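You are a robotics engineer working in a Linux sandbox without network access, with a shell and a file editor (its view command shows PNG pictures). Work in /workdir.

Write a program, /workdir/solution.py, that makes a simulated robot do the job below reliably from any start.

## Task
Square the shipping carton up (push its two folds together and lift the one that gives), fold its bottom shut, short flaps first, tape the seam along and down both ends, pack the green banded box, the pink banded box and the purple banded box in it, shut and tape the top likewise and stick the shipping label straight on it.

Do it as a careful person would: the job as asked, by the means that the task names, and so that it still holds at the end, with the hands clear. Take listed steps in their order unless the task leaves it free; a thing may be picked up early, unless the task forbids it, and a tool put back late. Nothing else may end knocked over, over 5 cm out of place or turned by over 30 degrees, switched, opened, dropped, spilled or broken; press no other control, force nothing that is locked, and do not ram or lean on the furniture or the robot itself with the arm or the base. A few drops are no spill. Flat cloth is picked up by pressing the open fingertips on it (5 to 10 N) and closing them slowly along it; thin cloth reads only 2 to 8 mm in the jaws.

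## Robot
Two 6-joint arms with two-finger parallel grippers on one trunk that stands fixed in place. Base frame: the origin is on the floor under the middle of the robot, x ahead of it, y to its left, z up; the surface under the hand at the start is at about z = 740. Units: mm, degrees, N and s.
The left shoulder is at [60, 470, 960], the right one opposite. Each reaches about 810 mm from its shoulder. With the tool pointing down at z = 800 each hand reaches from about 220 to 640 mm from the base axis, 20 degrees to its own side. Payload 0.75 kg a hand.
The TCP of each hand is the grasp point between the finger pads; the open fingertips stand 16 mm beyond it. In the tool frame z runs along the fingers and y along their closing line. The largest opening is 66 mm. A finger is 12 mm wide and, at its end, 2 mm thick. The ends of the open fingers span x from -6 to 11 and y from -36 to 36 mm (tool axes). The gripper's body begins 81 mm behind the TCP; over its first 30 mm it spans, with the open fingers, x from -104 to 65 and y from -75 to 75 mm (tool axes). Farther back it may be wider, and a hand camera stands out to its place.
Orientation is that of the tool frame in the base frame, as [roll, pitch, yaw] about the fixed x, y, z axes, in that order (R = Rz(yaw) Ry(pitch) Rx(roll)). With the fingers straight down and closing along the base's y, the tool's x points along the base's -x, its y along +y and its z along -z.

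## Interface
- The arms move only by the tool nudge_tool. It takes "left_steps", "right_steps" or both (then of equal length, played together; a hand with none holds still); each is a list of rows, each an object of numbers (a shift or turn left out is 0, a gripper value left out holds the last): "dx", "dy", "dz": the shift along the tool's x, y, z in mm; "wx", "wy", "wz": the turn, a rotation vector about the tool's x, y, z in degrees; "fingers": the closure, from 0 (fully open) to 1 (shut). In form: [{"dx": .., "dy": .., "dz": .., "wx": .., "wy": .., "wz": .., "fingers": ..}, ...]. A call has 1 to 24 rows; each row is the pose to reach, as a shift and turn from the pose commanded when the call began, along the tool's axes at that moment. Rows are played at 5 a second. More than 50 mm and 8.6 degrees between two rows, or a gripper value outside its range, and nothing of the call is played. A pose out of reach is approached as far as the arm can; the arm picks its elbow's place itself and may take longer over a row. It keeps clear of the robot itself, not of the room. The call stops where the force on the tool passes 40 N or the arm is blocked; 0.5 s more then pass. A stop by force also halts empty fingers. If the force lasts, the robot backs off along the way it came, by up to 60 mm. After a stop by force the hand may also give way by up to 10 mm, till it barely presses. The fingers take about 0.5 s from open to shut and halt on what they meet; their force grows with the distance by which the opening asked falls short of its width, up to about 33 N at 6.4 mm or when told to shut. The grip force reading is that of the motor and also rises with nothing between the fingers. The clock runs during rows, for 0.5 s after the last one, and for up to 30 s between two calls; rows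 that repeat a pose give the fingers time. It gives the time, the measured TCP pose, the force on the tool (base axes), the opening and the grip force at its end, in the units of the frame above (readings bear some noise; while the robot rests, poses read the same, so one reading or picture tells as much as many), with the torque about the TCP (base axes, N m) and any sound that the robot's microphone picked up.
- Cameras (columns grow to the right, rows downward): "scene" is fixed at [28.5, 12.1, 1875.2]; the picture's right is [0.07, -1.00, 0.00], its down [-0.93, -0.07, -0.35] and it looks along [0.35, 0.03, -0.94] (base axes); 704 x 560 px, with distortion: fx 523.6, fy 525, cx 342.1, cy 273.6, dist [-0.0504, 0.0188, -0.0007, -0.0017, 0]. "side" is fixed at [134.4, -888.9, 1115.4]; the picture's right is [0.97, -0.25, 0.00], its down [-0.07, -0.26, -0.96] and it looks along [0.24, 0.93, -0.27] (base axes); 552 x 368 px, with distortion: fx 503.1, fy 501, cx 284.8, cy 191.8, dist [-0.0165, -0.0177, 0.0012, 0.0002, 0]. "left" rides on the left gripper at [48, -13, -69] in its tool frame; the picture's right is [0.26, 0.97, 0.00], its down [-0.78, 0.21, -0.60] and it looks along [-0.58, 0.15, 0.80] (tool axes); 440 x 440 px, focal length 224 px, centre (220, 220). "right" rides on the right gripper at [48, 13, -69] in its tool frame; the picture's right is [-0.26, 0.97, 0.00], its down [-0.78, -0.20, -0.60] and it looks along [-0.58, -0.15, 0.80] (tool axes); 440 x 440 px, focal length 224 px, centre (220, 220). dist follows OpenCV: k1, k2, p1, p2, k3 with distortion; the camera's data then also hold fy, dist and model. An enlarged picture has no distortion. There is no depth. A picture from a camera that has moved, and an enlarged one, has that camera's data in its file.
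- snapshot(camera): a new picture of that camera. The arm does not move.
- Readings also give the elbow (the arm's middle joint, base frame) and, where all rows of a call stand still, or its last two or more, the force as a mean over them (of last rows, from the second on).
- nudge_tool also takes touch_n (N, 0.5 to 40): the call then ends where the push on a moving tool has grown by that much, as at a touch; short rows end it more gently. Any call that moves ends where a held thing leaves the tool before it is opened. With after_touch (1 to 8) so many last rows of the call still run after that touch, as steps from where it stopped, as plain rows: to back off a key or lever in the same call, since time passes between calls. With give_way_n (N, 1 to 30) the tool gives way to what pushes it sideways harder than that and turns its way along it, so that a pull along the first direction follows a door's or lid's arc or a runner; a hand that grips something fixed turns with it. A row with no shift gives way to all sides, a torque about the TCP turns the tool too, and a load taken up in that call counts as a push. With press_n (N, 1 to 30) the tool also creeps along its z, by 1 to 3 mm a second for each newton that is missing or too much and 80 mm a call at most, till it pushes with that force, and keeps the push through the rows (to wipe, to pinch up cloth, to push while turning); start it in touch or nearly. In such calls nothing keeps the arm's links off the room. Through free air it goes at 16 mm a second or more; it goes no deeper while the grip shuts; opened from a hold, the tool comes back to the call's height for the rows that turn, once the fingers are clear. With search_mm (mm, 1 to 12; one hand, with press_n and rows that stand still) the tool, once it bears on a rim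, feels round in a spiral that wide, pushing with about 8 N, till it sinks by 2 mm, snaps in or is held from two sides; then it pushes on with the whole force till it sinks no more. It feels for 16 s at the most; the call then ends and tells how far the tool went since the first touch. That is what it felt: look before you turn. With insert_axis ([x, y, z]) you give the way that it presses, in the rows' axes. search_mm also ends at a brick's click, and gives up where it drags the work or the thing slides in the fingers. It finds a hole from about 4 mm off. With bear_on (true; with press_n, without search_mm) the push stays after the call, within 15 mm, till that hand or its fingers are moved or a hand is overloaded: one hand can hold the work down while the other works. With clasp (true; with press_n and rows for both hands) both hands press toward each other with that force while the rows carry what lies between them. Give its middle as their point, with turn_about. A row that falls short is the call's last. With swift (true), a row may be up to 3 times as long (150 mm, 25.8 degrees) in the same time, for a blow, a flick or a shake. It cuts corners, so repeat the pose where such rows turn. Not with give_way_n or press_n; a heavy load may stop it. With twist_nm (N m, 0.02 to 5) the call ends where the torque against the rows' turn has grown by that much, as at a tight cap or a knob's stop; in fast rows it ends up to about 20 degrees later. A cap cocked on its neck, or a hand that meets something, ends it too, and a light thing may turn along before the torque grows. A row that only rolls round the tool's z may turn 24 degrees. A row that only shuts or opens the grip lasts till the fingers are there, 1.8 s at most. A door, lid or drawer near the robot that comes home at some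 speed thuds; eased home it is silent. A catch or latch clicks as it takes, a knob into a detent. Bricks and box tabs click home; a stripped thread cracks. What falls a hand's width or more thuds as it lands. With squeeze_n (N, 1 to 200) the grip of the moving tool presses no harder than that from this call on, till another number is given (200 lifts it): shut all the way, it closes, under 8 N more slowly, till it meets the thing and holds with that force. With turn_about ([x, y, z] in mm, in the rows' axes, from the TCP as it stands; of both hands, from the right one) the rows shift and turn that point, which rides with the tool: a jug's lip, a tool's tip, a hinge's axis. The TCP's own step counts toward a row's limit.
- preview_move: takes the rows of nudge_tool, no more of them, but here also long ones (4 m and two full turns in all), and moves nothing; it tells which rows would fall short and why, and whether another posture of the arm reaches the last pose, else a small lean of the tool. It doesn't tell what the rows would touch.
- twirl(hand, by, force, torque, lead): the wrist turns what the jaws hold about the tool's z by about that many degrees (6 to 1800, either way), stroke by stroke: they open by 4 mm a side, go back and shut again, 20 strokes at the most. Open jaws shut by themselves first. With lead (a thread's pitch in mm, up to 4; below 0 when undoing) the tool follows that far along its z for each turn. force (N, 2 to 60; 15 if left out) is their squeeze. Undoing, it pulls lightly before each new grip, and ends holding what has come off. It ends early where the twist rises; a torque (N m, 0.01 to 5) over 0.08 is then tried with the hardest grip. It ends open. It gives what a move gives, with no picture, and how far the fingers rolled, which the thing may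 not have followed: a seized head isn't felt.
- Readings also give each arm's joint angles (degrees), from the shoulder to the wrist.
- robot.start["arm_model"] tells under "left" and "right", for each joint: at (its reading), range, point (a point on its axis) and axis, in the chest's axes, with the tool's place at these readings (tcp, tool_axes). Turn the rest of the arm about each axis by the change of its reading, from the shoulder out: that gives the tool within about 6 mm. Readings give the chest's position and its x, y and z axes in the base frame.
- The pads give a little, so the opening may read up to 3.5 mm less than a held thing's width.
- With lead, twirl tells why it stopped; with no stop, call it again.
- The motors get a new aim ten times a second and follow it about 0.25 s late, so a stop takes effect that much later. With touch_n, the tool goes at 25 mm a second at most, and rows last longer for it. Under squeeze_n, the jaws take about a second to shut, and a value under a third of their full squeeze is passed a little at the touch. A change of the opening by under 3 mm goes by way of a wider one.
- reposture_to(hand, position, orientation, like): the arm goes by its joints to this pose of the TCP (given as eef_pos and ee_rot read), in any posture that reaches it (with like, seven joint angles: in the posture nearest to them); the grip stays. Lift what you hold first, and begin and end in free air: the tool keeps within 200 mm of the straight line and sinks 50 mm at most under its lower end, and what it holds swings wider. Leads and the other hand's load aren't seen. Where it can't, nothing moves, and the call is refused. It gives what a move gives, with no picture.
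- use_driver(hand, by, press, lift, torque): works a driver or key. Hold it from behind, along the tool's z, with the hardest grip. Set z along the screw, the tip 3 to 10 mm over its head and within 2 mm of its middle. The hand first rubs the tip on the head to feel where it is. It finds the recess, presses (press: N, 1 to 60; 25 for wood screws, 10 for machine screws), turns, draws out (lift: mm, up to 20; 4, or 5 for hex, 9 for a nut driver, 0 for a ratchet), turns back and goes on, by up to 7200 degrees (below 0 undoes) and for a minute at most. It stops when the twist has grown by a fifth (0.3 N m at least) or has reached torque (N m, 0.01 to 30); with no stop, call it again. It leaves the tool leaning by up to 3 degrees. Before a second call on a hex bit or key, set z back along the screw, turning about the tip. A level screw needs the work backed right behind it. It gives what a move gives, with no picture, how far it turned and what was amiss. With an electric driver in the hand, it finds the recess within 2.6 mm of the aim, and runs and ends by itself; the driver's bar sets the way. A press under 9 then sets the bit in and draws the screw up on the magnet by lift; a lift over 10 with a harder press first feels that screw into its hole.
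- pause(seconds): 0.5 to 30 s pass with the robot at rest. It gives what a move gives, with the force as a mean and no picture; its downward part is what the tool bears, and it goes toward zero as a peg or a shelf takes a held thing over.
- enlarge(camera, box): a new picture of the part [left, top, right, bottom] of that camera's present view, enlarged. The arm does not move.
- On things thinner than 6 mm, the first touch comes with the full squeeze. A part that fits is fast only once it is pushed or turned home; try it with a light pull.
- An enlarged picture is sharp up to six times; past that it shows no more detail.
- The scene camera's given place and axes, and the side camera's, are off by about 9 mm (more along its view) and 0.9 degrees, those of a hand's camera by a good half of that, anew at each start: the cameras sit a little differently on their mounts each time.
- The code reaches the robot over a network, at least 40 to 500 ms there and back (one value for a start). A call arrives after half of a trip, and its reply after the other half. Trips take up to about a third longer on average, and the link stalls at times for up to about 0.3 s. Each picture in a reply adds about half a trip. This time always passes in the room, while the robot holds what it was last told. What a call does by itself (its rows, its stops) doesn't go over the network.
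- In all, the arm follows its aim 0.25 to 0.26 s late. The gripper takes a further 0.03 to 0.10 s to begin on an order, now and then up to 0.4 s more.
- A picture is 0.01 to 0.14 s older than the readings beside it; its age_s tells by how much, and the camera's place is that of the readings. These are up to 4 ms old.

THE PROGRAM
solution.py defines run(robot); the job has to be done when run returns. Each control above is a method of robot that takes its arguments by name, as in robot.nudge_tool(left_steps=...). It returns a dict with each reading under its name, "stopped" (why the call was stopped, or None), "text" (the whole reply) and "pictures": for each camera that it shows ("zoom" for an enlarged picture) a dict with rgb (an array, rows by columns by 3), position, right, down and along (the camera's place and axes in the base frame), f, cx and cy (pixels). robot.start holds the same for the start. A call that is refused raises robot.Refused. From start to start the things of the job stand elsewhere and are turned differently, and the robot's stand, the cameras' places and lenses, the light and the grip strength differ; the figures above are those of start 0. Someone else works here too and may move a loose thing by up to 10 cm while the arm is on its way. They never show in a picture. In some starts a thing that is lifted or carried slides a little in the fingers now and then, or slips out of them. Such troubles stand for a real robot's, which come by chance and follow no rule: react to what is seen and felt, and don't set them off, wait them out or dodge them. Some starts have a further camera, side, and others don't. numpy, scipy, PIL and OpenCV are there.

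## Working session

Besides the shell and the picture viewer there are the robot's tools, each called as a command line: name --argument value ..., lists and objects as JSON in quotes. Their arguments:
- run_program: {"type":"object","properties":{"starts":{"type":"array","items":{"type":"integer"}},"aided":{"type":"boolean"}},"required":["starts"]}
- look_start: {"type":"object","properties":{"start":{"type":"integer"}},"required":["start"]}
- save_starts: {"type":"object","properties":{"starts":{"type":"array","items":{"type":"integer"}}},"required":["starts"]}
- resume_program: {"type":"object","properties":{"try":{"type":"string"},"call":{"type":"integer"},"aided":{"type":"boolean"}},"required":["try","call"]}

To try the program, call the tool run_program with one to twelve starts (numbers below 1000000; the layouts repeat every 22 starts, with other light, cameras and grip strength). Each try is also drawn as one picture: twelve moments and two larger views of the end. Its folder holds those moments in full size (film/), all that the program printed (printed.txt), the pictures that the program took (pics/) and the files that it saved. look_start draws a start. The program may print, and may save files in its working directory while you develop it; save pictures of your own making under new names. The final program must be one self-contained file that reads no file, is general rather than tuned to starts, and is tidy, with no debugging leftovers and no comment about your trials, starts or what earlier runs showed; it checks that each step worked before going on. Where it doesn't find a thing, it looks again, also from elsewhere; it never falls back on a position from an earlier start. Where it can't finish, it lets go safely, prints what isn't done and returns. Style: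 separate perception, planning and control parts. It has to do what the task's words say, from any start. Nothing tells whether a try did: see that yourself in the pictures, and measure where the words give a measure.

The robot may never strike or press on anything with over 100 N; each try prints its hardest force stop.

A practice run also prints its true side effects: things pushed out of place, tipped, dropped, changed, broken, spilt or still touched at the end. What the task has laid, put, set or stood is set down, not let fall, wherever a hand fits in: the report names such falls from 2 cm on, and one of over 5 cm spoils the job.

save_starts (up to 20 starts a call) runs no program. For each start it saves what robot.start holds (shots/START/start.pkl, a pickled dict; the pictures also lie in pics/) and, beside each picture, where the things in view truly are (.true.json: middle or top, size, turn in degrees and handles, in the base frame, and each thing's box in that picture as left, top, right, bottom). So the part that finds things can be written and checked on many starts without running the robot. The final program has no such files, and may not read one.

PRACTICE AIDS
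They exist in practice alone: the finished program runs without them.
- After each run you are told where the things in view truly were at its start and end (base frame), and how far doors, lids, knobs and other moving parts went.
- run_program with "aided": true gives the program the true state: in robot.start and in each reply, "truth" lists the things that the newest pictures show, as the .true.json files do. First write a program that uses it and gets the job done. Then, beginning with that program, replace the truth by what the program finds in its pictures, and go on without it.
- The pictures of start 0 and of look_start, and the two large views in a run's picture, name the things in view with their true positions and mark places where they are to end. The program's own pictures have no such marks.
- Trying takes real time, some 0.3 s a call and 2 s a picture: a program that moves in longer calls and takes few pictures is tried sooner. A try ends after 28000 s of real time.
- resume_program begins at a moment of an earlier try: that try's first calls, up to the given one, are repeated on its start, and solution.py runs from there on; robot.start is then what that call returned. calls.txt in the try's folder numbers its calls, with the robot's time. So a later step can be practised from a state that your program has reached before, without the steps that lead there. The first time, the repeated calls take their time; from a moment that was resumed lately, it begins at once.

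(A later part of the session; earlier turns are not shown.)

```bash
cd /workdir && cat src/e_motion.py src/b_things.py
```

```text
# ---------------------------------------------------------------------------
# Control: moving the arms
# ---------------------------------------------------------------------------
STIFFNESS = vec(68.0, 265.0, 260.0, 40.0, 60.0, 10.4)     # N m a radian, from the waist to the wrist


class Arm:
    """One arm: where it is told to be, where it is, and what its joints' offsets and friction are."""

    def __init__(self, name, reply):
        self.name = name
        self.base = Pose()                                          # how the arm's foot stands off its stated place
        self.offset = np.zeros(6)                                   # true angles less read angles
        self.drag = np.c_[np.zeros(6), [0.15, 0.55, 0.45, 0.25, 0.3, 0.25]]   # droop and friction band
        self.drag_cov = np.tile(np.diag([0.3, 0.03]), (6, 1, 1))
        self.way = np.zeros(6)
        self.load, self.load_at = 0.0, np.zeros(3)                  # weight held (N), and where (tool frame)
        self.read(reply)
        self.resync()

    def read(self, reply):
        rpy = reply[self.name + "_ee_rot"]
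        self.reading = Pose(reply[self.name + "_eef_pos"], rot_z(rpy[2]) @ rot_y(rpy[1]) @ rot_x(rpy[0]))
        angles = np.delete(np.array(reply[self.name + "_joint angles"], float), 2)
        finer = inverse(self.name, self.reading, angles)
        self.angles = finer if finer is not None and np.abs(finer - angles).max() < 0.5 else angles
        self.force = np.array(reply[self.name + "_ft_force"], float)
        self.width = reply[self.name + "_gripper_width"]

    def resync(self):
        self.command, self.aim, self.goal_angles = self.reading, Stop(self.pose), self.angles + self.offset

    def correct(self, base, offset):
        self.base, self.offset, self.goal_angles = base, offset, self.goal_angles + offset - self.offset
        self.aim = Stop(self.forward(self.goal_angles), self.aim.fingers, self.aim.push, self.aim.at)

    def forward(self, angles):
        return self.base @ forward(self.name, angles)

    def inverse(self, pose, near=None):
        return inverse(self.name, self.base.inverse() @ pose, near)

    def margin(self, pose):
        """How far (degrees) the joints stay within their ranges at a pose."""
        angles = self.inverse(pose)
        return joint_margin(None if angles is None else angles - self.offset)

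    def swing(self, start, end):
        """The most that a joint turns between two poses."""
        first = self.inverse(start)
        last = None if first is None else self.inverse(end, first)
        return 0.0 if last is None else np.abs(last - first).max()

    @property
    def goal(self):
        return self.aim.pose

    @property
    def pose(self):
        return self.forward(self.angles + self.offset)

    @property
    def tip(self):
        return self.pose @ vec(0, 0, TIP)

    @property
    def error(self):
        """From where the working point was sent to where it is."""
        return self.pose @ self.aim.at - self.goal @ self.aim.at

    def commands(self, stops, free):
        """For each stop the (goal angles, way, give, command angles); the command makes up for offsets and friction too."""
        out, way = [], self.way.copy()
        last = self.angles + self.offset if free else self.goal_angles
        near = self.goal_angles
        for stop in stops:
            pose = stop.pose
            near = self.inverse(pose, near)
            if joint_margin(None if near is None else near - self.offset) < 1.0:
                raise Trouble("the %s arm cannot reach %s" % (self.name, np.round(pose.p)))
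            moves = np.abs(near - last) > 0.06
            way = np.where(moves, np.sign(near - last), way)
            last = np.where(moves, near, last)
            torque = (stop.push @ jacobian(self.name, near, pose @ stop.at)
                      + self.load * Z @ jacobian(self.name, near, pose @ self.load_at))
            give = np.degrees(torque / 1000 / STIFFNESS)
            out.append((near, way, give, near - self.offset - self.drag[:, 0] + way * self.drag[:, 1] + give))
        return out

    def learn(self, before, error):
        """After a move through free air, refine the droop and friction of the joints that moved or should have."""
        driven = np.maximum(np.abs(self.angles - before), np.abs(self.goal_angles - self.offset - before)) > 0.15
        for j in np.flatnonzero(driven & (np.abs(error) < 2.5)):
            H = vec(1, -self.way[j])
            P = self.drag_cov[j] + np.diag([0.02, 0.0005])
            gain = P @ H / (H @ P @ H + 0.03)
            self.drag[j] += gain * (error[j] - H @ self.drag[j])
            self.drag_cov[j] = P - np.outer(gain, H @ P)
        self.drag[:, 1] = np.clip(self.drag[:, 1], 0.0, 1.0)


class Motion:
    """Plays paths of true poses. A waypoint is a Pose or a Stop."""

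    ROWS = 24

    def __init__(self, robot):
        self.robot = robot
        self.reply, self.sounds = robot.start, []
        self.arms = {h: Arm(h, robot.start) for h in HANDS}
        self.left, self.right = self.arms["left"], self.arms["right"]

    def take(self, reply):
        self.reply = reply
        self.sounds += [word.strip() for line in reply["text"].splitlines() if line.startswith("heard:")
                        for word in line[6:].split(",")]
        for arm in self.arms.values():
            arm.read(reply)
            if reply.get("stopped"):
                arm.resync()
        return reply

    def spread(self, paths, step, turn):
        """Cut the waypoints of one or both hands into rows that are played together."""
        rows = {h: [] for h in paths}
        at = {h: self.arms[h].aim for h in paths}
        for points in zip(*paths.values()):
            points = {h: w if isinstance(w, Stop) else Stop(w) for h, w in zip(paths, points)}
            gaps = np.array([at[h].pose.gap(w.pose) + (np.linalg.norm(w.push - at[h].push),
                                                       self.arms[h].swing(at[h].pose, w.pose)) for h, w in points.items()])
            n = max(1, int(np.ceil((gaps / (step, turn, 2.0, 14.0)).max() - 1e-6)))
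            for h, stop in points.items():
                rows[h] += [at[h].toward(stop, (k + 1) / n) for k in range(n)]
                at[h] = stop
        return rows

    def move(self, left=None, right=None, step=30.0, turn=6.0, free=True):
        """Follow the waypoints; `free` tells that nothing is touched.

        The joints' friction alone can set off a force stop, so the rest of the way is tried once more after one.
        """
        paths = {h: w if isinstance(w, list) else [w] for h, w in zip(HANDS, (left, right)) if w is not None}
        idle = {h: arm.aim for h, arm in self.arms.items() if h not in paths}
        rest = self.follow(self.spread(paths, step, turn), free)
        if rest:
            count = len(next(iter(rest.values())))
            rest.update({h: [stop] * count for h, stop in idle.items()})
            if self.follow(self.spread(rest, min(step, 12), turn), False):
                raise Trouble("the robot %s" % self.reply["stopped"])

    def follow(self, rows, free):
        """Play rows in as many calls as it takes; gives the rows that a stop left over."""
        for h in rows:
            self.arms[h].commands(rows[h], free)            # raises before anything moves if one is out of reach
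        for first in range(0, len(next(iter(rows.values()))), self.ROWS):
            if not self.play({h: r[first:first + self.ROWS] for h, r in rows.items()}, free):
                row = re.search(r"row (\d+)", self.reply["stopped"])
                return {h: r[first:first + self.ROWS][int(row[1]) - 1 if row else -1:] + r[first + self.ROWS:]
                        for h, r in rows.items()}
        return None

    def together(self, pairs, **options):
        """Move both hands along (left, right) pairs of waypoints."""
        self.move([pair[0] for pair in pairs], [pair[1] for pair in pairs], **options)

    def play(self, rows, free):
        plans, steps = {}, {}
        for h, hand_rows in rows.items():
            arm = self.arms[h]
            plans[h] = arm.commands(hand_rows, free)
            steps[h + "_steps"], previous = [], arm.command
            for (*_, angles), stop in zip(plans[h], hand_rows):
                target = forward(h, angles)
                excess = max(np.array(previous.gap(target)) / (49.0, 8.4))
                previous = previous.toward(target, 1 / excess) if excess > 1 else target
                change = arm.command.inverse() @ previous
                row = dict(zip(("dx", "dy", "dz", "wx", "wy", "wz"), map(float, np.r_[change.p, to_rotvec(change.R)])))
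                if stop.fingers is not None:
                    row["fingers"] = float(stop.fingers)
                steps[h + "_steps"].append(row)
            plans[h] = plans[h][-1] + (previous, arm.angles)
        reply = self.take(self.robot.nudge_tool(**steps))
        if "left the tool" in (reply["stopped"] or ""):
            raise Trouble("it slipped out of the fingers")
        if reply["stopped"]:
            return False
        for h, (goal_angles, way, give, angles, command, before) in plans.items():
            arm = self.arms[h]
            arm.aim, arm.goal_angles, arm.way, arm.command = rows[h][-1], goal_angles, way, command
            if h + " hand out of reach" in reply["text"]:
                arm.resync()
            elif free:
                arm.learn(before, arm.angles - angles + give)
        return True

    def sweep(self, hand, pose, count=8):
        """Waypoints on which the joints go evenly to a pose."""
        arm = self.arms[hand]
        start, end = arm.goal_angles, arm.inverse(pose)
        if end is None:
            raise Trouble("the %s arm cannot reach %s" % (hand, np.round(pose.p)))
        return [arm.forward(start + (end - start) * (k + 1) / count) for k in range(count)]

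    def settle(self, hands, within=1.2, tries=3):
        """In free air, correct the hands till their working points are that close to where they were sent."""
        for _ in range(tries):
            off = {h: [self.arms[h].aim] * 2 for h in hands if np.linalg.norm(self.arms[h].error) > within}
            if not off:
                return
            self.move(**off)

    def bear(self, tries=6, **stops):
        """Press on the surfaces at these stops; tells for each hand the shift from where its surface was expected."""
        shifts = {h: np.zeros(3) for h in stops}
        for _ in range(tries):
            self.move(**{h: stop.shifted(shifts[h]) for h, stop in stops.items()}, step=6, free=False)
            sinking = []
            for h, stop in stops.items():
                way = unit(stop.push)
                sinking.append(way @ self.arms[h].error)
                shifts[h] += way * sinking[-1]
            if np.abs(sinking).max() < 0.7:
                break
        return shifts

    def grip(self, hand, fingers):
        """Move only the fingers; tells the opening."""
        self.take(self.robot.nudge_tool(**{hand + "_steps": [{"fingers": float(fingers)}] * 3}))
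        return self.arms[hand].width

    def wait(self, seconds):
        self.take(self.robot.pause(seconds=seconds))

    def travel(self, fingers=None, **targets):
        """Take one or both hands through free air to these poses or stops, by their joints."""
        stops = {h: w if isinstance(w, Stop) else Stop(w, fingers) for h, w in targets.items()}
        self.move(**{h: [Stop(pose, stop.fingers) for pose in self.sweep(h, stop.pose)] for h, stop in stops.items()},
                  step=45, turn=8)


class Eyes:
    """Takes pictures and places their cameras truly."""

    def __init__(self, motion):
        self.motion = motion
        pictures = motion.robot.start["pictures"]
        self.whole = View(pictures["scene"], camera_pose(pictures["scene"]))
        self.scene_error = np.zeros(6)
        self.mounts = {h: motion.arms[h].reading.inverse() @ camera_pose(pictures[h]) for h in HANDS}

    def arm_solids(self, hand):
        arm = self.motion.arms[hand]
        elbow, wrist, R = arm_points(hand, arm.angles + arm.offset)
        joints = (SHOULDER[hand], elbow, wrist, wrist + 90 * R[:, 2])
        knuckle = np.vstack([np.eye(3) * 55, np.eye(3) * -55, block(*[(-32, 32)] * 3)])
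        return placed(arm.pose, hand_solids(arm.width)) + [np.vstack([a + knuckle, b + knuckle])
                                                           for a, b in zip(joints, joints[1:])]

    def scene(self, point, radius):
        """The scene camera's enlarged view of what lies within `radius` of a point."""
        middle = self.whole.project(np.array(point, float))
        half = radius * self.whole.focal / self.whole.depth(np.array(point, float))
        size = self.whole.hidden.shape[::-1]
        box = np.r_[np.clip(middle - half, 0, size), np.clip(middle + half, 0, size)]
        picture = self.motion.robot.enlarge(camera="scene", box=[int(v) for v in box])["pictures"]["zoom"]
        view = View(picture, nudged(camera_pose(picture), self.scene_error))
        view.hide(self.arm_solids("left") + self.arm_solids("right"), 4)
        return view

    def hand(self, hand):
        arm = self.motion.arms[hand]
        view = View(self.motion.robot.snapshot(camera=hand)["pictures"][hand], arm.pose @ self.mounts[hand])
        view.hide(placed(arm.pose, hand_solids(arm.width)[:2]), 8)
        return view


# ---------------------------------------------------------------------------
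# The things of the job, each as a list of convex solids (arrays of corners)
# ---------------------------------------------------------------------------
CARD = 3.5                      # thickness of the carton's board
HALF_LENGTH, HALF_WIDTH = 120.0, 82.5       # inside the walls
SHORT_HINGE, LONG_HINGE, FLAP = 60.7, 64.5, 84.0
LID = LONG_HINGE + CARD / 2     # from the carton's middle to a shut end's outer face
FLAT_SHEAR = 2.0
OPEN, SHORTS_IN, SPRUNG, SHUT = (0, 0), (90, 0), (90, 53), (90, 90)     # folds of an end's short and long flaps
BOARDS = TABLE + 6.0            # the boards on which goods and tools stand
BOX = vec(146.0, 56.0, 108.0)
BAND = 29.0                     # half the width of a box's band
LABEL = vec(114.0, 76.0)
FEEDER_TOP = 821.0
ROLLER, NOSE = vec(137, -54, 29), vec(147, -54, 0)      # of the tape gun, as it lies on its board
ROLLER_RADIUS = 13.0
TITLES = {"green": "green banded box", "pink": "pink banded box", "purple": "purple banded box",
          "gun": "tape gun", "label": "label"}


def block(xs, ys, zs):
    return np.array([(x, y, z) for x in xs for y in ys for z in zs], float)


def drum(centre, radius, zs):
    return np.array([(centre[0] + radius * cos(a), centre[1] + radius * sin(a), z)
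                     for a in range(0, 360, 12) for z in zs])


def level(x, y, z, azimuth):
    return Pose((x, y, z), rot_z(azimuth))


@lru_cache(maxsize=64)
def carton_solids(shear=90.0, upper=(0, 0), lower=(0, 0)):
    """Walls and flaps about the carton's middle, x along the long walls and z through the open ends.

    `shear` is the angle between the walls; `upper` and `lower` tell how far the (short, long) flaps are folded in.
    """
    side = vec(-cos(shear), sin(shear), 0) * HALF_WIDTH
    corners = [X * HALF_LENGTH - side, X * HALF_LENGTH + side, side - X * HALF_LENGTH, -side - X * HALF_LENGTH]
    solids = []
    for k in range(4):
        a, b = corners[k], corners[(k + 1) % 4]
        half, hinge = np.linalg.norm(b - a) / 2, (SHORT_HINGE, LONG_HINGE)[k % 2]
        wall = level(*(a + b) / 2, heading(b - a) - 90)
        solids.append(wall @ block((0, CARD), (-half - CARD / 2, half + CARD / 2), (-hinge, hinge)))
        for end, folds in ((1, upper), (-1, lower)):
            flap = wall @ Pose((CARD / 2, 0, end * hinge), rot_y(-end * folds[k % 2]))
            solids.append(flap @ block((-CARD / 2, CARD / 2), (1.5 - half, half - 1.5), (0, end * FLAP)))
    return solids


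def placed(pose, solids):
    return [pose @ solid for solid in solids]


class Carton:
    """A state of the carton: the folds of its upper and lower flaps, and how far its top is rolled from the robot.

    Its place on the table is given by four numbers: x, y, azimuth and shear.
    """

    def __init__(self, upper, lower, roll=0.0):
        self.upper, self.lower, self.roll = upper, lower, roll

    def solids(self, shear):
        return np.array(carton_solids(shear, self.upper, self.lower)) @ rot_x(self.roll).T

    def pose(self, place):
        """The level frame at the carton's middle."""
        return level(place[0], place[1], TABLE - self.solids(place[3])[..., 2].min(), place[2])

    def model(self, place):
        return self.pose(place) @ self.solids(place[3])


SLEEVE = Carton(OPEN, OPEN, 90)         # as it is delivered


GUN_SOLIDS = [np.vstack([block((-152, -30), (-30.5, -10.5), (16, 42)), block((-156, -27), (-26.5, -14.5), (12, 46))]),
              drum((33, 6.5), 54, (6, 54))]
BOX_TOP = [block((-half, half), (-BOX[1] / 2, BOX[1] / 2), (BOX[2],)) for half in (BOX[0] / 2, BAND)]
LABEL_FACE = [block((-LABEL[0] / 2, LABEL[0] / 2), (-LABEL[1] / 2, LABEL[1] / 2), (0,))]


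def hand_solids(width):
    """The fingers, the gripper's body and its cameras in the tool frame."""
    fingers = [np.vstack([block((-3, 12), (s * (width / 2 - 1), s * (width / 2 + 4)), (TIP + 1,)),
                          block((-30, 30), (s * (width / 2 - 1), s * (width / 2 + 42)), (-59, -70))]) for s in (1, -1)]
    return fingers + [block((-35, 35), (-76, 76), (-81, -125)), block((35, 65), (-26, 26), (-60, -100)),
                      block((-104, -35), (-22, 22), (-96, -140))]


class Obstacle:
    """A level block, for keeping clear of it."""

    def __init__(self, pose, xs, ys, top):
        self.pose, self.low, self.high = pose, vec(xs[0], ys[0], -np.inf), vec(xs[1], ys[1], top - pose.p[2])

    def distance(self, points):
        local = (points - self.pose.p) @ self.pose.R
        beyond = np.maximum(self.low - local, local - self.high)
        return (np.linalg.norm(np.maximum(beyond, 0), axis=-1) + np.minimum(beyond.max(axis=-1), 0)).min(axis=-1)


ROBOT_PLATE = Obstacle(Pose(), (-500, 190), (-700, 700), 833)


def obstacles(things):
    """What stands round the carton's working space, from the (x, y, azimuth) of the boxes, the gun and the label."""
    frames = {name: level(x, y, 0, azimuth) for name, (x, y, azimuth) in things.items()}
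    gun, label, boxes = frames.pop("gun"), frames.pop("label"), frames.values()
    return ([Obstacle(box, (-73, 73), (-28, 28), BOARDS + BOX[2]) for box in boxes]
            + [Obstacle(box, (-95, 95), (-50, 50), BOARDS) for box in boxes]
            + [Obstacle(gun @ level(33, 6.5, 0, turn), (-54, 54), (-22, 22), 804) for turn in (0, 45, 90, 135)]
            + [Obstacle(gun, (-156, -27), (-32, -9), 792), Obstacle(label, (-160, 190), (-75, 209), BOARDS),
               ROBOT_PLATE])
```

```bash
cd /workdir && cat src/a_geometry.py src/c_perception.py
```

```text
import re
from functools import lru_cache, partial

import cv2
import numpy as np
from scipy.optimize import least_squares
from scipy.spatial.transform import Rotation

# ---------------------------------------------------------------------------
# Geometry and kinematics (mm, degrees, base frame)
# ---------------------------------------------------------------------------
HANDS = ("left", "right")
X, Y, Z = np.eye(3)
TABLE = 740.0
TIP = 16.0                      # the fingertips beyond the TCP
UPPER_ARM = np.array([60.0, 0.0, 300.0])
FOREARM, WRIST = 300.0, 200.0
SHOULDER = {"left": np.array([60.0, 470.0, 960.0]), "right": np.array([60.0, -470.0, 960.0])}
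MIRROR = {"left": -1.0, "right": 1.0}
JOINT_LOW = np.array([-175.0, -104.0, 2.0, -175.0, -105.0, -175.0])
JOINT_HIGH = np.array([175.0, 70.0, 178.0, 175.0, 126.0, 175.0])
FLANGE = np.array([[0.0, 0.0, 1.0], [0.0, 1.0, 0.0], [-1.0, 0.0, 0.0]])


class Trouble(Exception):
    """A step of the job could not be done."""


def vec(*values):
    return np.array(values, float)


def unit(v):
    return np.asarray(v, float) / np.linalg.norm(v)


def sin(deg):
    return np.sin(np.radians(deg))


def cos(deg):
    return np.cos(np.radians(deg))


def heading(v):
    return np.degrees(np.arctan2(v[1], v[0]))


def wrap(deg, period=360.0):
    return (deg + period / 2) % period - period / 2


def apart(a, b):
    """How far two places (x, y, azimuth) differ, as the shift of a point 150 mm from their middle."""
    return np.linalg.norm(a[:2] - b[:2]) + 150 * abs(np.radians(wrap(a[2] - b[2], 180)))


def rot_x(deg):
    c, s = cos(deg), sin(deg)
    return np.array([[1, 0, 0], [0, c, -s], [0, s, c]])


def rot_y(deg):
    c, s = cos(deg), sin(deg)
    return np.array([[c, 0, s], [0, 1, 0], [-s, 0, c]])


def rot_z(deg):
    c, s = cos(deg), sin(deg)
    return np.array([[c, -s, 0], [s, c, 0], [0, 0, 1]])


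def from_rotvec(deg):
    return cv2.Rodrigues(np.radians(np.asarray(deg, float)))[0]


def to_rotvec(R):
    return Rotation.from_matrix(R).as_rotvec(degrees=True)


def aim(azimuth, down, roll=0.0):
    """Tool axes with the fingers toward an azimuth and so far below level; at roll 0 they close level."""
    return rot_z(azimuth) @ rot_y(90 + down) @ rot_z(roll)


class Pose:
    """A place and three axes."""

    def __init__(self, p=(0, 0, 0), R=None):
        self.p = np.array(p, float)
        self.R = np.eye(3) if R is None else np.array(R, float)

    def __matmul__(self, other):
        if isinstance(other, Pose):
            return Pose(self.p + self.R @ other.p, self.R @ other.R)
        return self.p + np.asarray(other, float) @ self.R.T

    def inverse(self):
        return Pose(-self.R.T @ self.p, self.R.T)

    def shifted(self, d):
        return Pose(self.p + np.asarray(d, float), self.R)

    def turned(self, R, about):
        return Pose(np.asarray(about) + R @ (self.p - about), R @ self.R)

    def toward(self, other, t):
        return Pose(self.p + (other.p - self.p) * t, self.R @ from_rotvec(to_rotvec(self.R.T @ other.R) * t))

    def gap(self, other):
        return np.linalg.norm(other.p - self.p), np.linalg.norm(to_rotvec(self.R.T @ other.R))


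def tip_at(point, R, across=0.0):
    """The TCP pose that puts the fingertips (or the point `across` mm along the tool's y) on a point."""
    return Pose(np.asarray(point, float) - R @ vec(0, across, TIP), R)


def arm_points(hand, q):
    """The elbow, the wrist's centre and the tool's axes."""
    s = MIRROR[hand]
    upper = rot_z(s * q[0]) @ rot_y(q[1])
    fore = upper @ rot_y(q[2] - 90)
    elbow = SHOULDER[hand] + upper @ UPPER_ARM
    return elbow, elbow + fore[:, 0] * FOREARM, fore @ rot_x(s * q[3]) @ rot_y(q[4]) @ rot_x(s * q[5]) @ FLANGE


def forward(hand, q):
    _, wrist, R = arm_points(hand, q)
    return Pose(wrist + WRIST * R[:, 2], R)


def flip_wrist(q):
    return q * vec(1, 1, 1, 1, -1, 1) + vec(0, 0, 0, 180, 0, 180)


def inverse(hand, pose, near=None):
    """The joint angles for a TCP pose, in the posture nearest to `near`; None beyond the arm's length."""
    w = pose.p - WRIST * pose.R[:, 2] - SHOULDER[hand]
    flat, reach, upper = np.hypot(w[0], w[1]), np.linalg.norm(w), np.linalg.norm(UPPER_ARM)
    c = (reach ** 2 + upper ** 2 - FOREARM ** 2) / (2 * reach * upper)
    if abs(c) > 1:
        return None
    rise = np.degrees(np.arctan2(w[2], flat) + np.arccos(c))
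    slope = heading((flat - upper * cos(rise), w[2] - upper * sin(rise)))
    lean = 90 - rise - heading((UPPER_ARM[2], UPPER_ARM[0]))
    M = (rot_z(heading(w)) @ rot_y(-slope)).T @ pose.R @ FLANGE.T
    s = MIRROR[hand]
    q = vec(s * heading(w), lean, 90 - slope - lean, s * heading((-M[2, 0], M[1, 0])),
            np.degrees(np.arccos(np.clip(M[0, 0], -1, 1))), s * heading((M[0, 2], M[0, 1])))
    if near is None:
        return q
    options = [near + wrap(c - near) for c in (q, flip_wrist(q))]
    return min(options, key=lambda c: np.abs(c - near).sum())


def jacobian(hand, q, point):
    """How a point that rides with the tool moves (mm) for one radian at each joint."""
    s = MIRROR[hand]
    elbow, wrist, R = arm_points(hand, q)
    level, along = rot_z(s * q[0]) @ Y, (wrist - elbow) / FOREARM
    bend = from_rotvec(along * s * q[3]) @ level
    joints = ((s * Z, SHOULDER[hand]), (level, SHOULDER[hand]), (level, elbow),
              (s * along, wrist), (bend, wrist), (s * R[:, 2], wrist))
    return np.array([np.cross(axis, point - origin) for axis, origin in joints]).T


def joint_margin(q):
    return -180.0 if q is None else min((q - JOINT_LOW).min(), (JOINT_HIGH - q).min())



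# ---------------------------------------------------------------------------
# Perception: fitting the outlines of the things to pictures
# ---------------------------------------------------------------------------
def camera_pose(picture):
    axes = np.c_[picture["right"], picture["down"], picture["along"]]
    return Pose(picture["position"], Rotation.from_matrix(axes).as_matrix())


def nudged(pose, change):
    """A pose shifted and turned in its own axes by six small numbers."""
    return pose @ Pose(change[:3], from_rotvec(change[3:6]))


class View:
    """A picture without distortion, the pose of its camera, and which of its pixels show the robot."""

    def __init__(self, picture, camera):
        self.camera, self.focal, self.centre = camera, picture["f"], vec(picture["cx"], picture["cy"]) - 0.5
        self.logs = np.log(cv2.GaussianBlur(picture["rgb"].astype(np.float32), (0, 0), 0.8) + 10)
        self.hidden = np.zeros(self.logs.shape[:2], np.uint8)

    def depth(self, points):
        return np.maximum((points - self.camera.p) @ self.camera.R[:, 2], 10.0)

    def project(self, points):
        across = (points - self.camera.p) @ self.camera.R[:, :2]
        return self.centre + self.focal * across / self.depth(points)[..., None]

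    def cover(self, solids):
        """The pixels that these solids take up."""
        mask = np.zeros_like(self.hidden)
        for solid in solids:
            hull = cv2.convexHull(np.clip(self.project(solid) * 8, -1e5, 1e5).round().astype(np.int32))
            cv2.fillConvexPoly(mask, hull, 1, shift=3)
        return mask

    def hide(self, solids, margin):
        self.hidden |= cv2.dilate(self.cover(solids), np.ones((2 * margin + 1,) * 2, np.uint8))

    def tint(self, mix):
        """The picture as a mix of the logarithms of red, green and blue, or as all three; NaN where hidden."""
        return np.where(self.hidden[..., None], np.float32(np.nan), self.logs) @ np.float32(mix)


def contrast(inner, outer, colours):
    """The step down from a thing to its background in one tint, or the size of the step in all colours."""
    return np.linalg.norm(inner - outer, axis=-1) if colours else inner - outer


def sample(image, pixels):
    """The values at these pixels (an array with two or three axes), NaN outside the image."""
    places = np.clip(pixels, -1e4, 1e4).astype(np.float32).reshape(len(pixels), -1, 2)
    values = cv2.remap(image, places, None, cv2.INTER_LINEAR, borderValue=(np.nan,) * 4)
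    return values.reshape(pixels.shape[:-1] + image.shape[2:])


BLEED = 0.5                     # pixels by which a bright thing seems larger than it is
WARM, BLUE = (1, -0.5, -0.5), (0, 0, 1)      # tints in which a thing stands out from what is round it
ANY_COLOUR = np.eye(3)


class Outline:
    """Points along the silhouette of some solids in a view, and the edges that the picture shows near them."""

    def __init__(self, view, solids, spacing=6.0):
        self.view = view
        corners, ends, shares, start = np.vstack(solids), [], [], 0
        pixels = view.project(corners)
        for solid in solids:
            hull = start + cv2.convexHull(np.float32(pixels[start:start + len(solid)]), returnPoints=False)[:, 0]
            start += len(solid)
            for a, b in zip(hull, np.roll(hull, -1)):
                count = int(np.linalg.norm(corners[a] - corners[b]) / spacing + 0.3)
                ends += [(a, b)] * count
                shares += list((np.arange(count) + 0.5) / max(count, 1))
        self.ends, self.shares = np.array(ends), np.array(shares)[:, None]
        along = pixels[self.ends[:, 1]] - pixels[self.ends[:, 0]]
        self.normals = along[:, ::-1] * (1, -1) / (np.linalg.norm(along, axis=1, keepdims=True) + 1e-9)
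        beside = view.project(self.points(corners))[:, None] + self.normals[:, None] * vec(2, 4)[:, None]
        if np.linalg.matrix_rank(corners - corners[0], 0.1) > 2:        # a flat pattern shows its inner edges too
            self.keep(~(sample(np.float32(view.cover(solids)), beside) > 0.1).any(axis=1))
        self.total = len(self.ends)
        self.found = None

    def keep(self, chosen):
        self.ends, self.shares, self.normals = self.ends[chosen], self.shares[chosen], self.normals[chosen]

    def points(self, corners):
        return corners[self.ends[:, 0]] * (1 - self.shares) + corners[self.ends[:, 1]] * self.shares

    def seek(self, corners, image, reach):
        """Look `reach` mm to both sides of each point for the step down from the thing to its background."""
        points = self.points(corners)
        pixels, scale = self.view.project(points), self.view.focal / self.view.depth(points)
        offsets = np.linspace(-1, 1, 61) * np.maximum(reach * scale, 2.0)[:, None]
        half = np.maximum(1.3, offsets[:, 1:2] - offsets[:, :1])
        inner, outer = (sample(image, pixels[:, None] + self.normals[:, None] * (offsets + s)[..., None])
                        for s in (-half, half))
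        steps = contrast(inner, outer, image.ndim == 3)
        visible = np.isfinite(steps[:, 30])
        steps = np.nan_to_num(steps) * (1 - 0.25 * (reach > 5) * abs(np.linspace(-1, 1, 61)))
        best, rows = steps.argmax(axis=1), np.arange(len(points))
        self.visible = visible.sum()
        good = (visible | (reach > 5)) & (steps[rows, best] > 0.1) & (best > 0) & (best < 60)
        self.found = (pixels + self.normals * (offsets[rows, best][:, None] - BLEED * (image.ndim == 2)))[good]
        self.scale = scale[good]
        self.keep(good)
        return self

    def misfit(self, corners):
        """How far (mm) the points lie outside the edges that were found."""
        return ((self.view.project(self.points(corners)) - self.found) * self.normals).sum(axis=1) / self.scale


def robust_fit(misfit, guess, prior, spread, tolerance):
    """The numbers near `prior` that make most of the misfits smaller than the tolerance."""
    def cost(x):
        errors = misfit(x)
        return np.r_[errors / np.sqrt(1 + (errors / tolerance) ** 2) / 3.0, (x - prior) / spread]
    return least_squares(cost, guess, max_nfev=8).x


class Sighting:
    """A fitted thing: its numbers, the share of its outline that was in sight and the share of that which fits."""

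    def __init__(self, numbers, in_sight, fitting):
        self.numbers, self.in_sight, self.fitting = numbers, in_sight, fitting

    def sure(self, in_sight=0.45, fitting=0.55):
        return self.in_sight >= in_sight and self.fitting >= fitting


def refine(view, model, guess, spread, tint=WARM, reaches=(14, 7, 4, 3)):
    """Fit model(numbers) -> solids to the view, from a guess that is about as close as the first reach."""
    image, numbers = view.tint(tint), np.array(guess, float)
    for reach in reaches:
        solids = model(numbers)
        outline = Outline(view, solids).seek(np.vstack(solids), image, reach)
        if len(outline.ends) < 8:
            return Sighting(numbers, 0.0, 0.0)
        numbers = robust_fit(lambda x: outline.misfit(np.vstack(model(x))), numbers, guess, spread, reach / 3)
    close = np.abs(outline.misfit(np.vstack(model(numbers)))) < 2.0
    return Sighting(numbers, outline.visible / outline.total, close.sum() / outline.visible)


def search(view, model, guess, shift, turn, tint=WARM, step=7.0, turn_step=4.0):
    """The best of the model's places (its numbers begin with x, y and azimuth) on a grid round a guess."""
    image = cv2.GaussianBlur(view.tint(tint), (0, 0), 1.0)
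    offsets = np.arange(-(shift // step), shift // step + 1) * step
    grid = block(offsets, offsets, (0,))
    best = (-np.inf, None)
    for angle in np.arange(-(turn // turn_step), turn // turn_step + 1) * turn_step:
        numbers = np.array(guess, float)
        numbers[2] += angle
        solids = model(numbers)
        outline = Outline(view, solids, 12.0)
        points = outline.points(np.vstack(solids))
        pixels = view.project(points + grid[:, None])
        across = outline.normals * (0.8 * step * view.focal / view.depth(points))[:, None]
        steps = contrast(sample(image, pixels - across), sample(image, pixels + across), image.ndim == 3)
        scores = np.nan_to_num(np.tanh(steps / 0.4), nan=0.2).mean(axis=1)
        if scores.max() > best[0]:
            numbers[:2] += grid[scores.argmax(), :2]
            best = (scores.max(), numbers)
    return best[1]


def locate(view, model, guess, spread, shift, turn, tint=WARM):
    """Find a thing that lies within `shift` mm and `turn` degrees of a guess."""
    return refine(view, model, search(view, model, guess, shift, turn, tint), spread, tint)


def flat_carton(numbers):
    return SLEEVE.model((*numbers, FLAT_SHEAR))


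def locate_carton(view, carton, guess, shift, turn):
    """Find the carton; while none of its flaps is folded its shear may be far from the guess too."""
    floppy = carton.upper == carton.lower == OPEN and guess[3] > 45
    best = None
    for change in (0, -9, -18, 9, 18) if floppy else (0,):
        seen = locate(view, carton.model, guess + (0, 0, 0, change), (20, 20, 8, 8), shift, turn)
        if best is None or seen.fitting > best.fitting:
            best = seen
        if best.fitting > 0.93:
            break
    return best


def standing_on(height, solids):
    """The model of a rigid thing that stands level; its numbers are x, y and azimuth."""
    return lambda numbers: placed(level(numbers[0], numbers[1], height, numbers[2]), solids)


gun_model, box_model = standing_on(BOARDS, GUN_SOLIDS), standing_on(BOARDS, BOX_TOP)
label_model = standing_on(FEEDER_TOP, LABEL_FACE)


def slid(grip, numbers):
    """A grip (the TCP in a thing's frame) after the thing has slid along x and z and turned between the pads."""
    return Pose(grip.p + numbers[:3], rot_x(numbers[4]) @ rot_y(numbers[3]) @ grip.R)


def locate_held_box(view, tool, grip):
    """Measure how the box sits in the fingers; the numbers are those of `slid`."""
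    def model(numbers):
        return placed(tool @ slid(grip, numbers).inverse(), BOX_TOP)
    guesses = ((0, 0, 0, 0, 0), (0, 0, 6, 6, 0), (0, 0, 6, -6, 0), (0, 0, 10, 14, 0))
    fits = [refine(view, model, guess, (4, 2, 8, 10, 4), ANY_COLOUR, (6, 4, 2, 1.5)) for guess in guesses]
    return max(fits, key=lambda seen: round(seen.fitting * 12))


# How a band's logarithms of red, green and blue differ from those of the brown beside it
BAND_TONES = {"green": vec(-0.78, -0.18, -0.15), "pink": vec(0.1, -0.05, 0.37), "purple": vec(-0.56, -0.59, 0.09)}


def spot_box(view, colour, near, shift, top=BOARDS + BOX[2]):
    """The place within `shift` of a point that looks most like the top of the box with this band, and how unlike."""
    offsets = np.arange(-shift, shift + 1, 5.0)
    grid = block(offsets, offsets, (0,))
    spots = np.vstack([block((-67, -35, 35, 67), (-22, 22), (0,)), block((-23, 0, 23), (-22, 22), (0,))])
    logs = view.tint(ANY_COLOUR)
    best = (np.inf, None)
    for angle in range(0, 180, 6):
        seen = sample(logs, view.project(level(*near[:2], top, angle) @ spots + grid[:, None]))
        brown = seen[:, :8].mean(axis=1, keepdims=True)
        errors = seen - brown - np.outer(np.arange(len(spots)) >= 8, BAND_TONES[colour])
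        errors -= 0.6 * errors.mean(axis=2, keepdims=True)
        costs = np.linalg.norm(errors, axis=2).mean(axis=1) + np.maximum(0.4 - brown[:, 0] @ WARM, 0)
        costs = np.nan_to_num(costs, nan=np.inf)
        if costs.min() < best[0]:
            best = (costs.min(), vec(*(near[:2] + grid[costs.argmin(), :2]), angle))
    return best[::-1]


def locate_thing(view, name, guess, shift, turn):
    """Find the gun, the label or the box with a band of this colour within `shift` mm and `turn` degrees of a guess."""
    if name not in BAND_TONES:
        model, tint = (gun_model, WARM) if name == "gun" else (label_model, BLUE)
        return locate(view, model, guess, (20, 20, 5), shift, turn, tint)
    if shift < BOX[1]:
        return locate(view, box_model, guess, (10, 10, 3), shift / 2, turn / 3, ANY_COLOUR)
    guess, unlike = spot_box(view, name, guess, shift)
    log('>>     unlike %s %.2f' % (name, unlike))
    return refine(view, box_model, guess, (10, 10, 5), ANY_COLOUR, (6, 4, 3)) if unlike < 0.25 else Sighting(guess, 0, 0)


class HandShot:
    """A hand camera's view, with the joint readings and the camera's stated mount."""

    def __init__(self, hand, view, angles, mount):
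        self.hand, self.view, self.angles, self.mount = hand, view, angles, mount


def calibrate(scene, shots, carton):
    """How the arms and cameras differ from their stated build, from views of the flat carton, whose place is fitted too.

    Gives the carton's numbers, the scene camera's error, each hand's (base, joint offsets, mount error)
    and the share of the outlines that fits.
    """
    stated = scene.camera
    first = {"left": 9, "right": 27}
    prior = np.r_[carton, np.zeros(42)]
    arm_spread = [4.0] * 3 + [0.25] * 3 + [0.5] * 3 + [2.0] * 3 + [4.0] * 3 + [0.4] * 3
    spread = np.r_[30, 30, 3, 6, 6, 10, [0.6] * 3, arm_spread * 2]
    views = [scene] + [shot.view for shot in shots]
    images = [view.tint(WARM) for view in views]

    def errors(x):
        return {h: (nudged(Pose(SHOULDER[h]), x[k:k + 6]) @ Pose(-SHOULDER[h]), x[k + 6:k + 12], x[k + 12:k + 18])
                for h, k in first.items()}

    def arrange(x):
        scene.camera, arms = nudged(stated, x[3:9]), errors(x)
        for shot in shots:
            base, offset, mount = arms[shot.hand]
            shot.view.camera = nudged(base @ forward(shot.hand, shot.angles + offset) @ shot.mount, mount)
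        return flat_carton(x[:3])

    def misfit(x):
        corners = np.vstack(arrange(x))
        return np.concatenate([outline.misfit(corners) for outline in outlines])

    numbers = prior
    for reach in (50, 35, 20, 10, 5, 4):
        solids = arrange(numbers)
        outlines = [Outline(view, solids).seek(np.vstack(solids), image, reach) for view, image in zip(views, images)]
        numbers = robust_fit(misfit, numbers, prior, spread, reach / 2.5)
    fitting = (np.abs(misfit(numbers)) < 2.5).sum() / sum(outline.visible for outline in outlines)
    return numbers[:3], numbers[3:9], errors(numbers), fitting
```

```bash
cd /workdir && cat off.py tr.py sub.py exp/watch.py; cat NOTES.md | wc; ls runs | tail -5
```

```text
# offline access to the views saved by runs
import glob,os,sys
os.chdir('/workdir')
exec(''.join(open(f).read() for f in sorted(glob.glob('/workdir/src/[a-y]_*.py')))+open('/workdir/exp/dbg.py').read())
log=print
def load(f):
    d=pickle.load(open(f,'rb')); d['pic']['rgb']=cv2.imdecode(d['pic']['rgb'],1); v=View(d['pic'],Pose(*d['cam'])); v.hidden=cv2.imdecode(d['hidden'],0); d['view']=v; d['name']=f.split('/')[-2][:3]+'_'+f.split('/')[-2][9:]+'#'+f[-7:-4]; return d
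def views(pat,stage=None,kind=None):
    D=[load(f) for f in sorted(glob.glob('runs/%s/view_*.pkl'%pat))]
    return [d for d in D if (not stage or d['stage'] in stage.split()) and (not kind or d['kind']==kind)]
def draw(d,solids=None,h=360,text=''):
    v=d['view']; im=d['pic']['rgb'][...,::-1].copy(); im[v.hidden>0]=im[v.hidden>0]//2+np.uint8([60,0,0]); s=h/im.shape[0]; im=cv2.resize(im,None,fx=s,fy=s,interpolation=cv2.INTER_AREA if s<1 else cv2.INTER_CUBIC)
    if solids:
        o=Outline(v,solids)
        for u in v.project(o.points(np.vstack(solids))): cv2.circle(im,tuple((((u+.5)*s-.5)*8).clip(-1e5,1e5).round().astype(int).tolist()),7,(0,255,255),-1,16,3)
    cv2.putText(im,d['name']+' '+text,(3,14),0,.45,(255,255,0)); return im
def show(ims,cols):
    from mont import mont
    cv2.imwrite('tmp/v.png',mont(ims,cols))
def shots_of(pat):
    D=views(pat,'calibrate'); sc=[d for d in D if d['kind']=='scene'][-1]; H=[d for d in D if d['kind']=='hand']
    return sc,H,[HandShot(d['args'][0],d['view'],d['arms'][d['args'][0]][0],Pose(*d['mounts'][d['args'][0]])) for d in H]
import json,pickle
def truth(s):
    T={}
    for c in ['scene','side','left','right']:
        try:
            for t in json.load(open(f'/workdir/shots/{s}/pics/000_{c}.true.json'))['things']: T[t['name']]=t
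        except Exception as e: pass
    return T
def start(s): return pickle.load(open(f'/workdir/shots/{s}/start.pkl','rb'))
def sub(f,a,b,n=1):
    f='/workdir/src/'+[x for x in __import__('os').listdir('/workdir/src') if x.startswith(f)][0] if len(f)==1 else f
    s=open(f).read(); assert s.count(a)>=1,(f,a); assert n==0 or s.count(a)==1,('many',a); open(f,'w').write(s.replace(a,b))

def between(f,a,b,new):
    import glob
    f=glob.glob('/workdir/src/%s_*.py'%f)[0]; s=open(f).read(); i=s.index(a); j=s.index(b,i) if b else len(s); open(f,'w').write(s[:i]+new+s[j:])
WATCH='tape tape2 flip stand'
_play2=Motion.play; JOB=[None]
def play2(self,rows,free):
    ok=_play2(self,rows,free); r=self.robot
    if NOW[0] in WATCH.split() and (not free or 'tape' in NOW[0] and 'right' in rows):
        r.enlarge(camera='scene',box=[0,0,*self.robot.start_size]); K,th=true_box({k:r.T[k] for k in r.fresh}); job=JOB[0]
        if K is None: return ok
        if 'tape' in NOW[0]:
            E=job.carton.pose(job.place); R=K.R if K.R[2,2]>0 else K.R@rot_x(180); R=R if R[:,0]@E.R[:,0]>0 else R@rot_z(180); K=Pose(K.p,R)
            G=self.right.pose@job.gun_grip.inverse(); o=['est',E.inverse()@(G@ROLLER),'aim',E.inverse()@(self.right.goal@job.gun_grip.inverse()@ROLLER)]
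            if 'red tape gun' in r.fresh:
                g=r.T['red tape gun']; c=vec(*g['centre']); Rg=Rotation.align_vectors([unit(vec(*g['handles'][0])-c),G.R[:,2]],[unit([-93,-16.6,0]),Z],[100,1])[0].as_matrix()
                o+=['TRUE',K.inverse()@(c+Rg@(ROLLER-29*Z))]
            log('>>     ',*o,'K',K.p[:2],'%.0f'%heading(K.R[:,0]),*[l[7:] for l in self.reply['text'].split('\n') if l.startswith('heard')])
        else: log('>>     K',K.p,'roll %.0f'%heading(K.R[[2,0],2]),'th %.0f'%th,'tips',*[K.inverse()@self.arms[h].tip for h in HANDS])
    return ok
Motion.play=play2
_restore=restore
def restore(r):
    job,name=_restore(r); JOB[0]=job; r.start_size=job.eyes.whole.hidden.shape[::-1]; return job,name
_init=Job.__init__
def init(s,r): _init(s,r); JOB[0]=s; r.start_size=s.eyes.whole.hidden.shape[::-1]
Job.__init__=init
     65    2032   12112
060_start30
060_start42
060_start47
060_start54
061_start47
```

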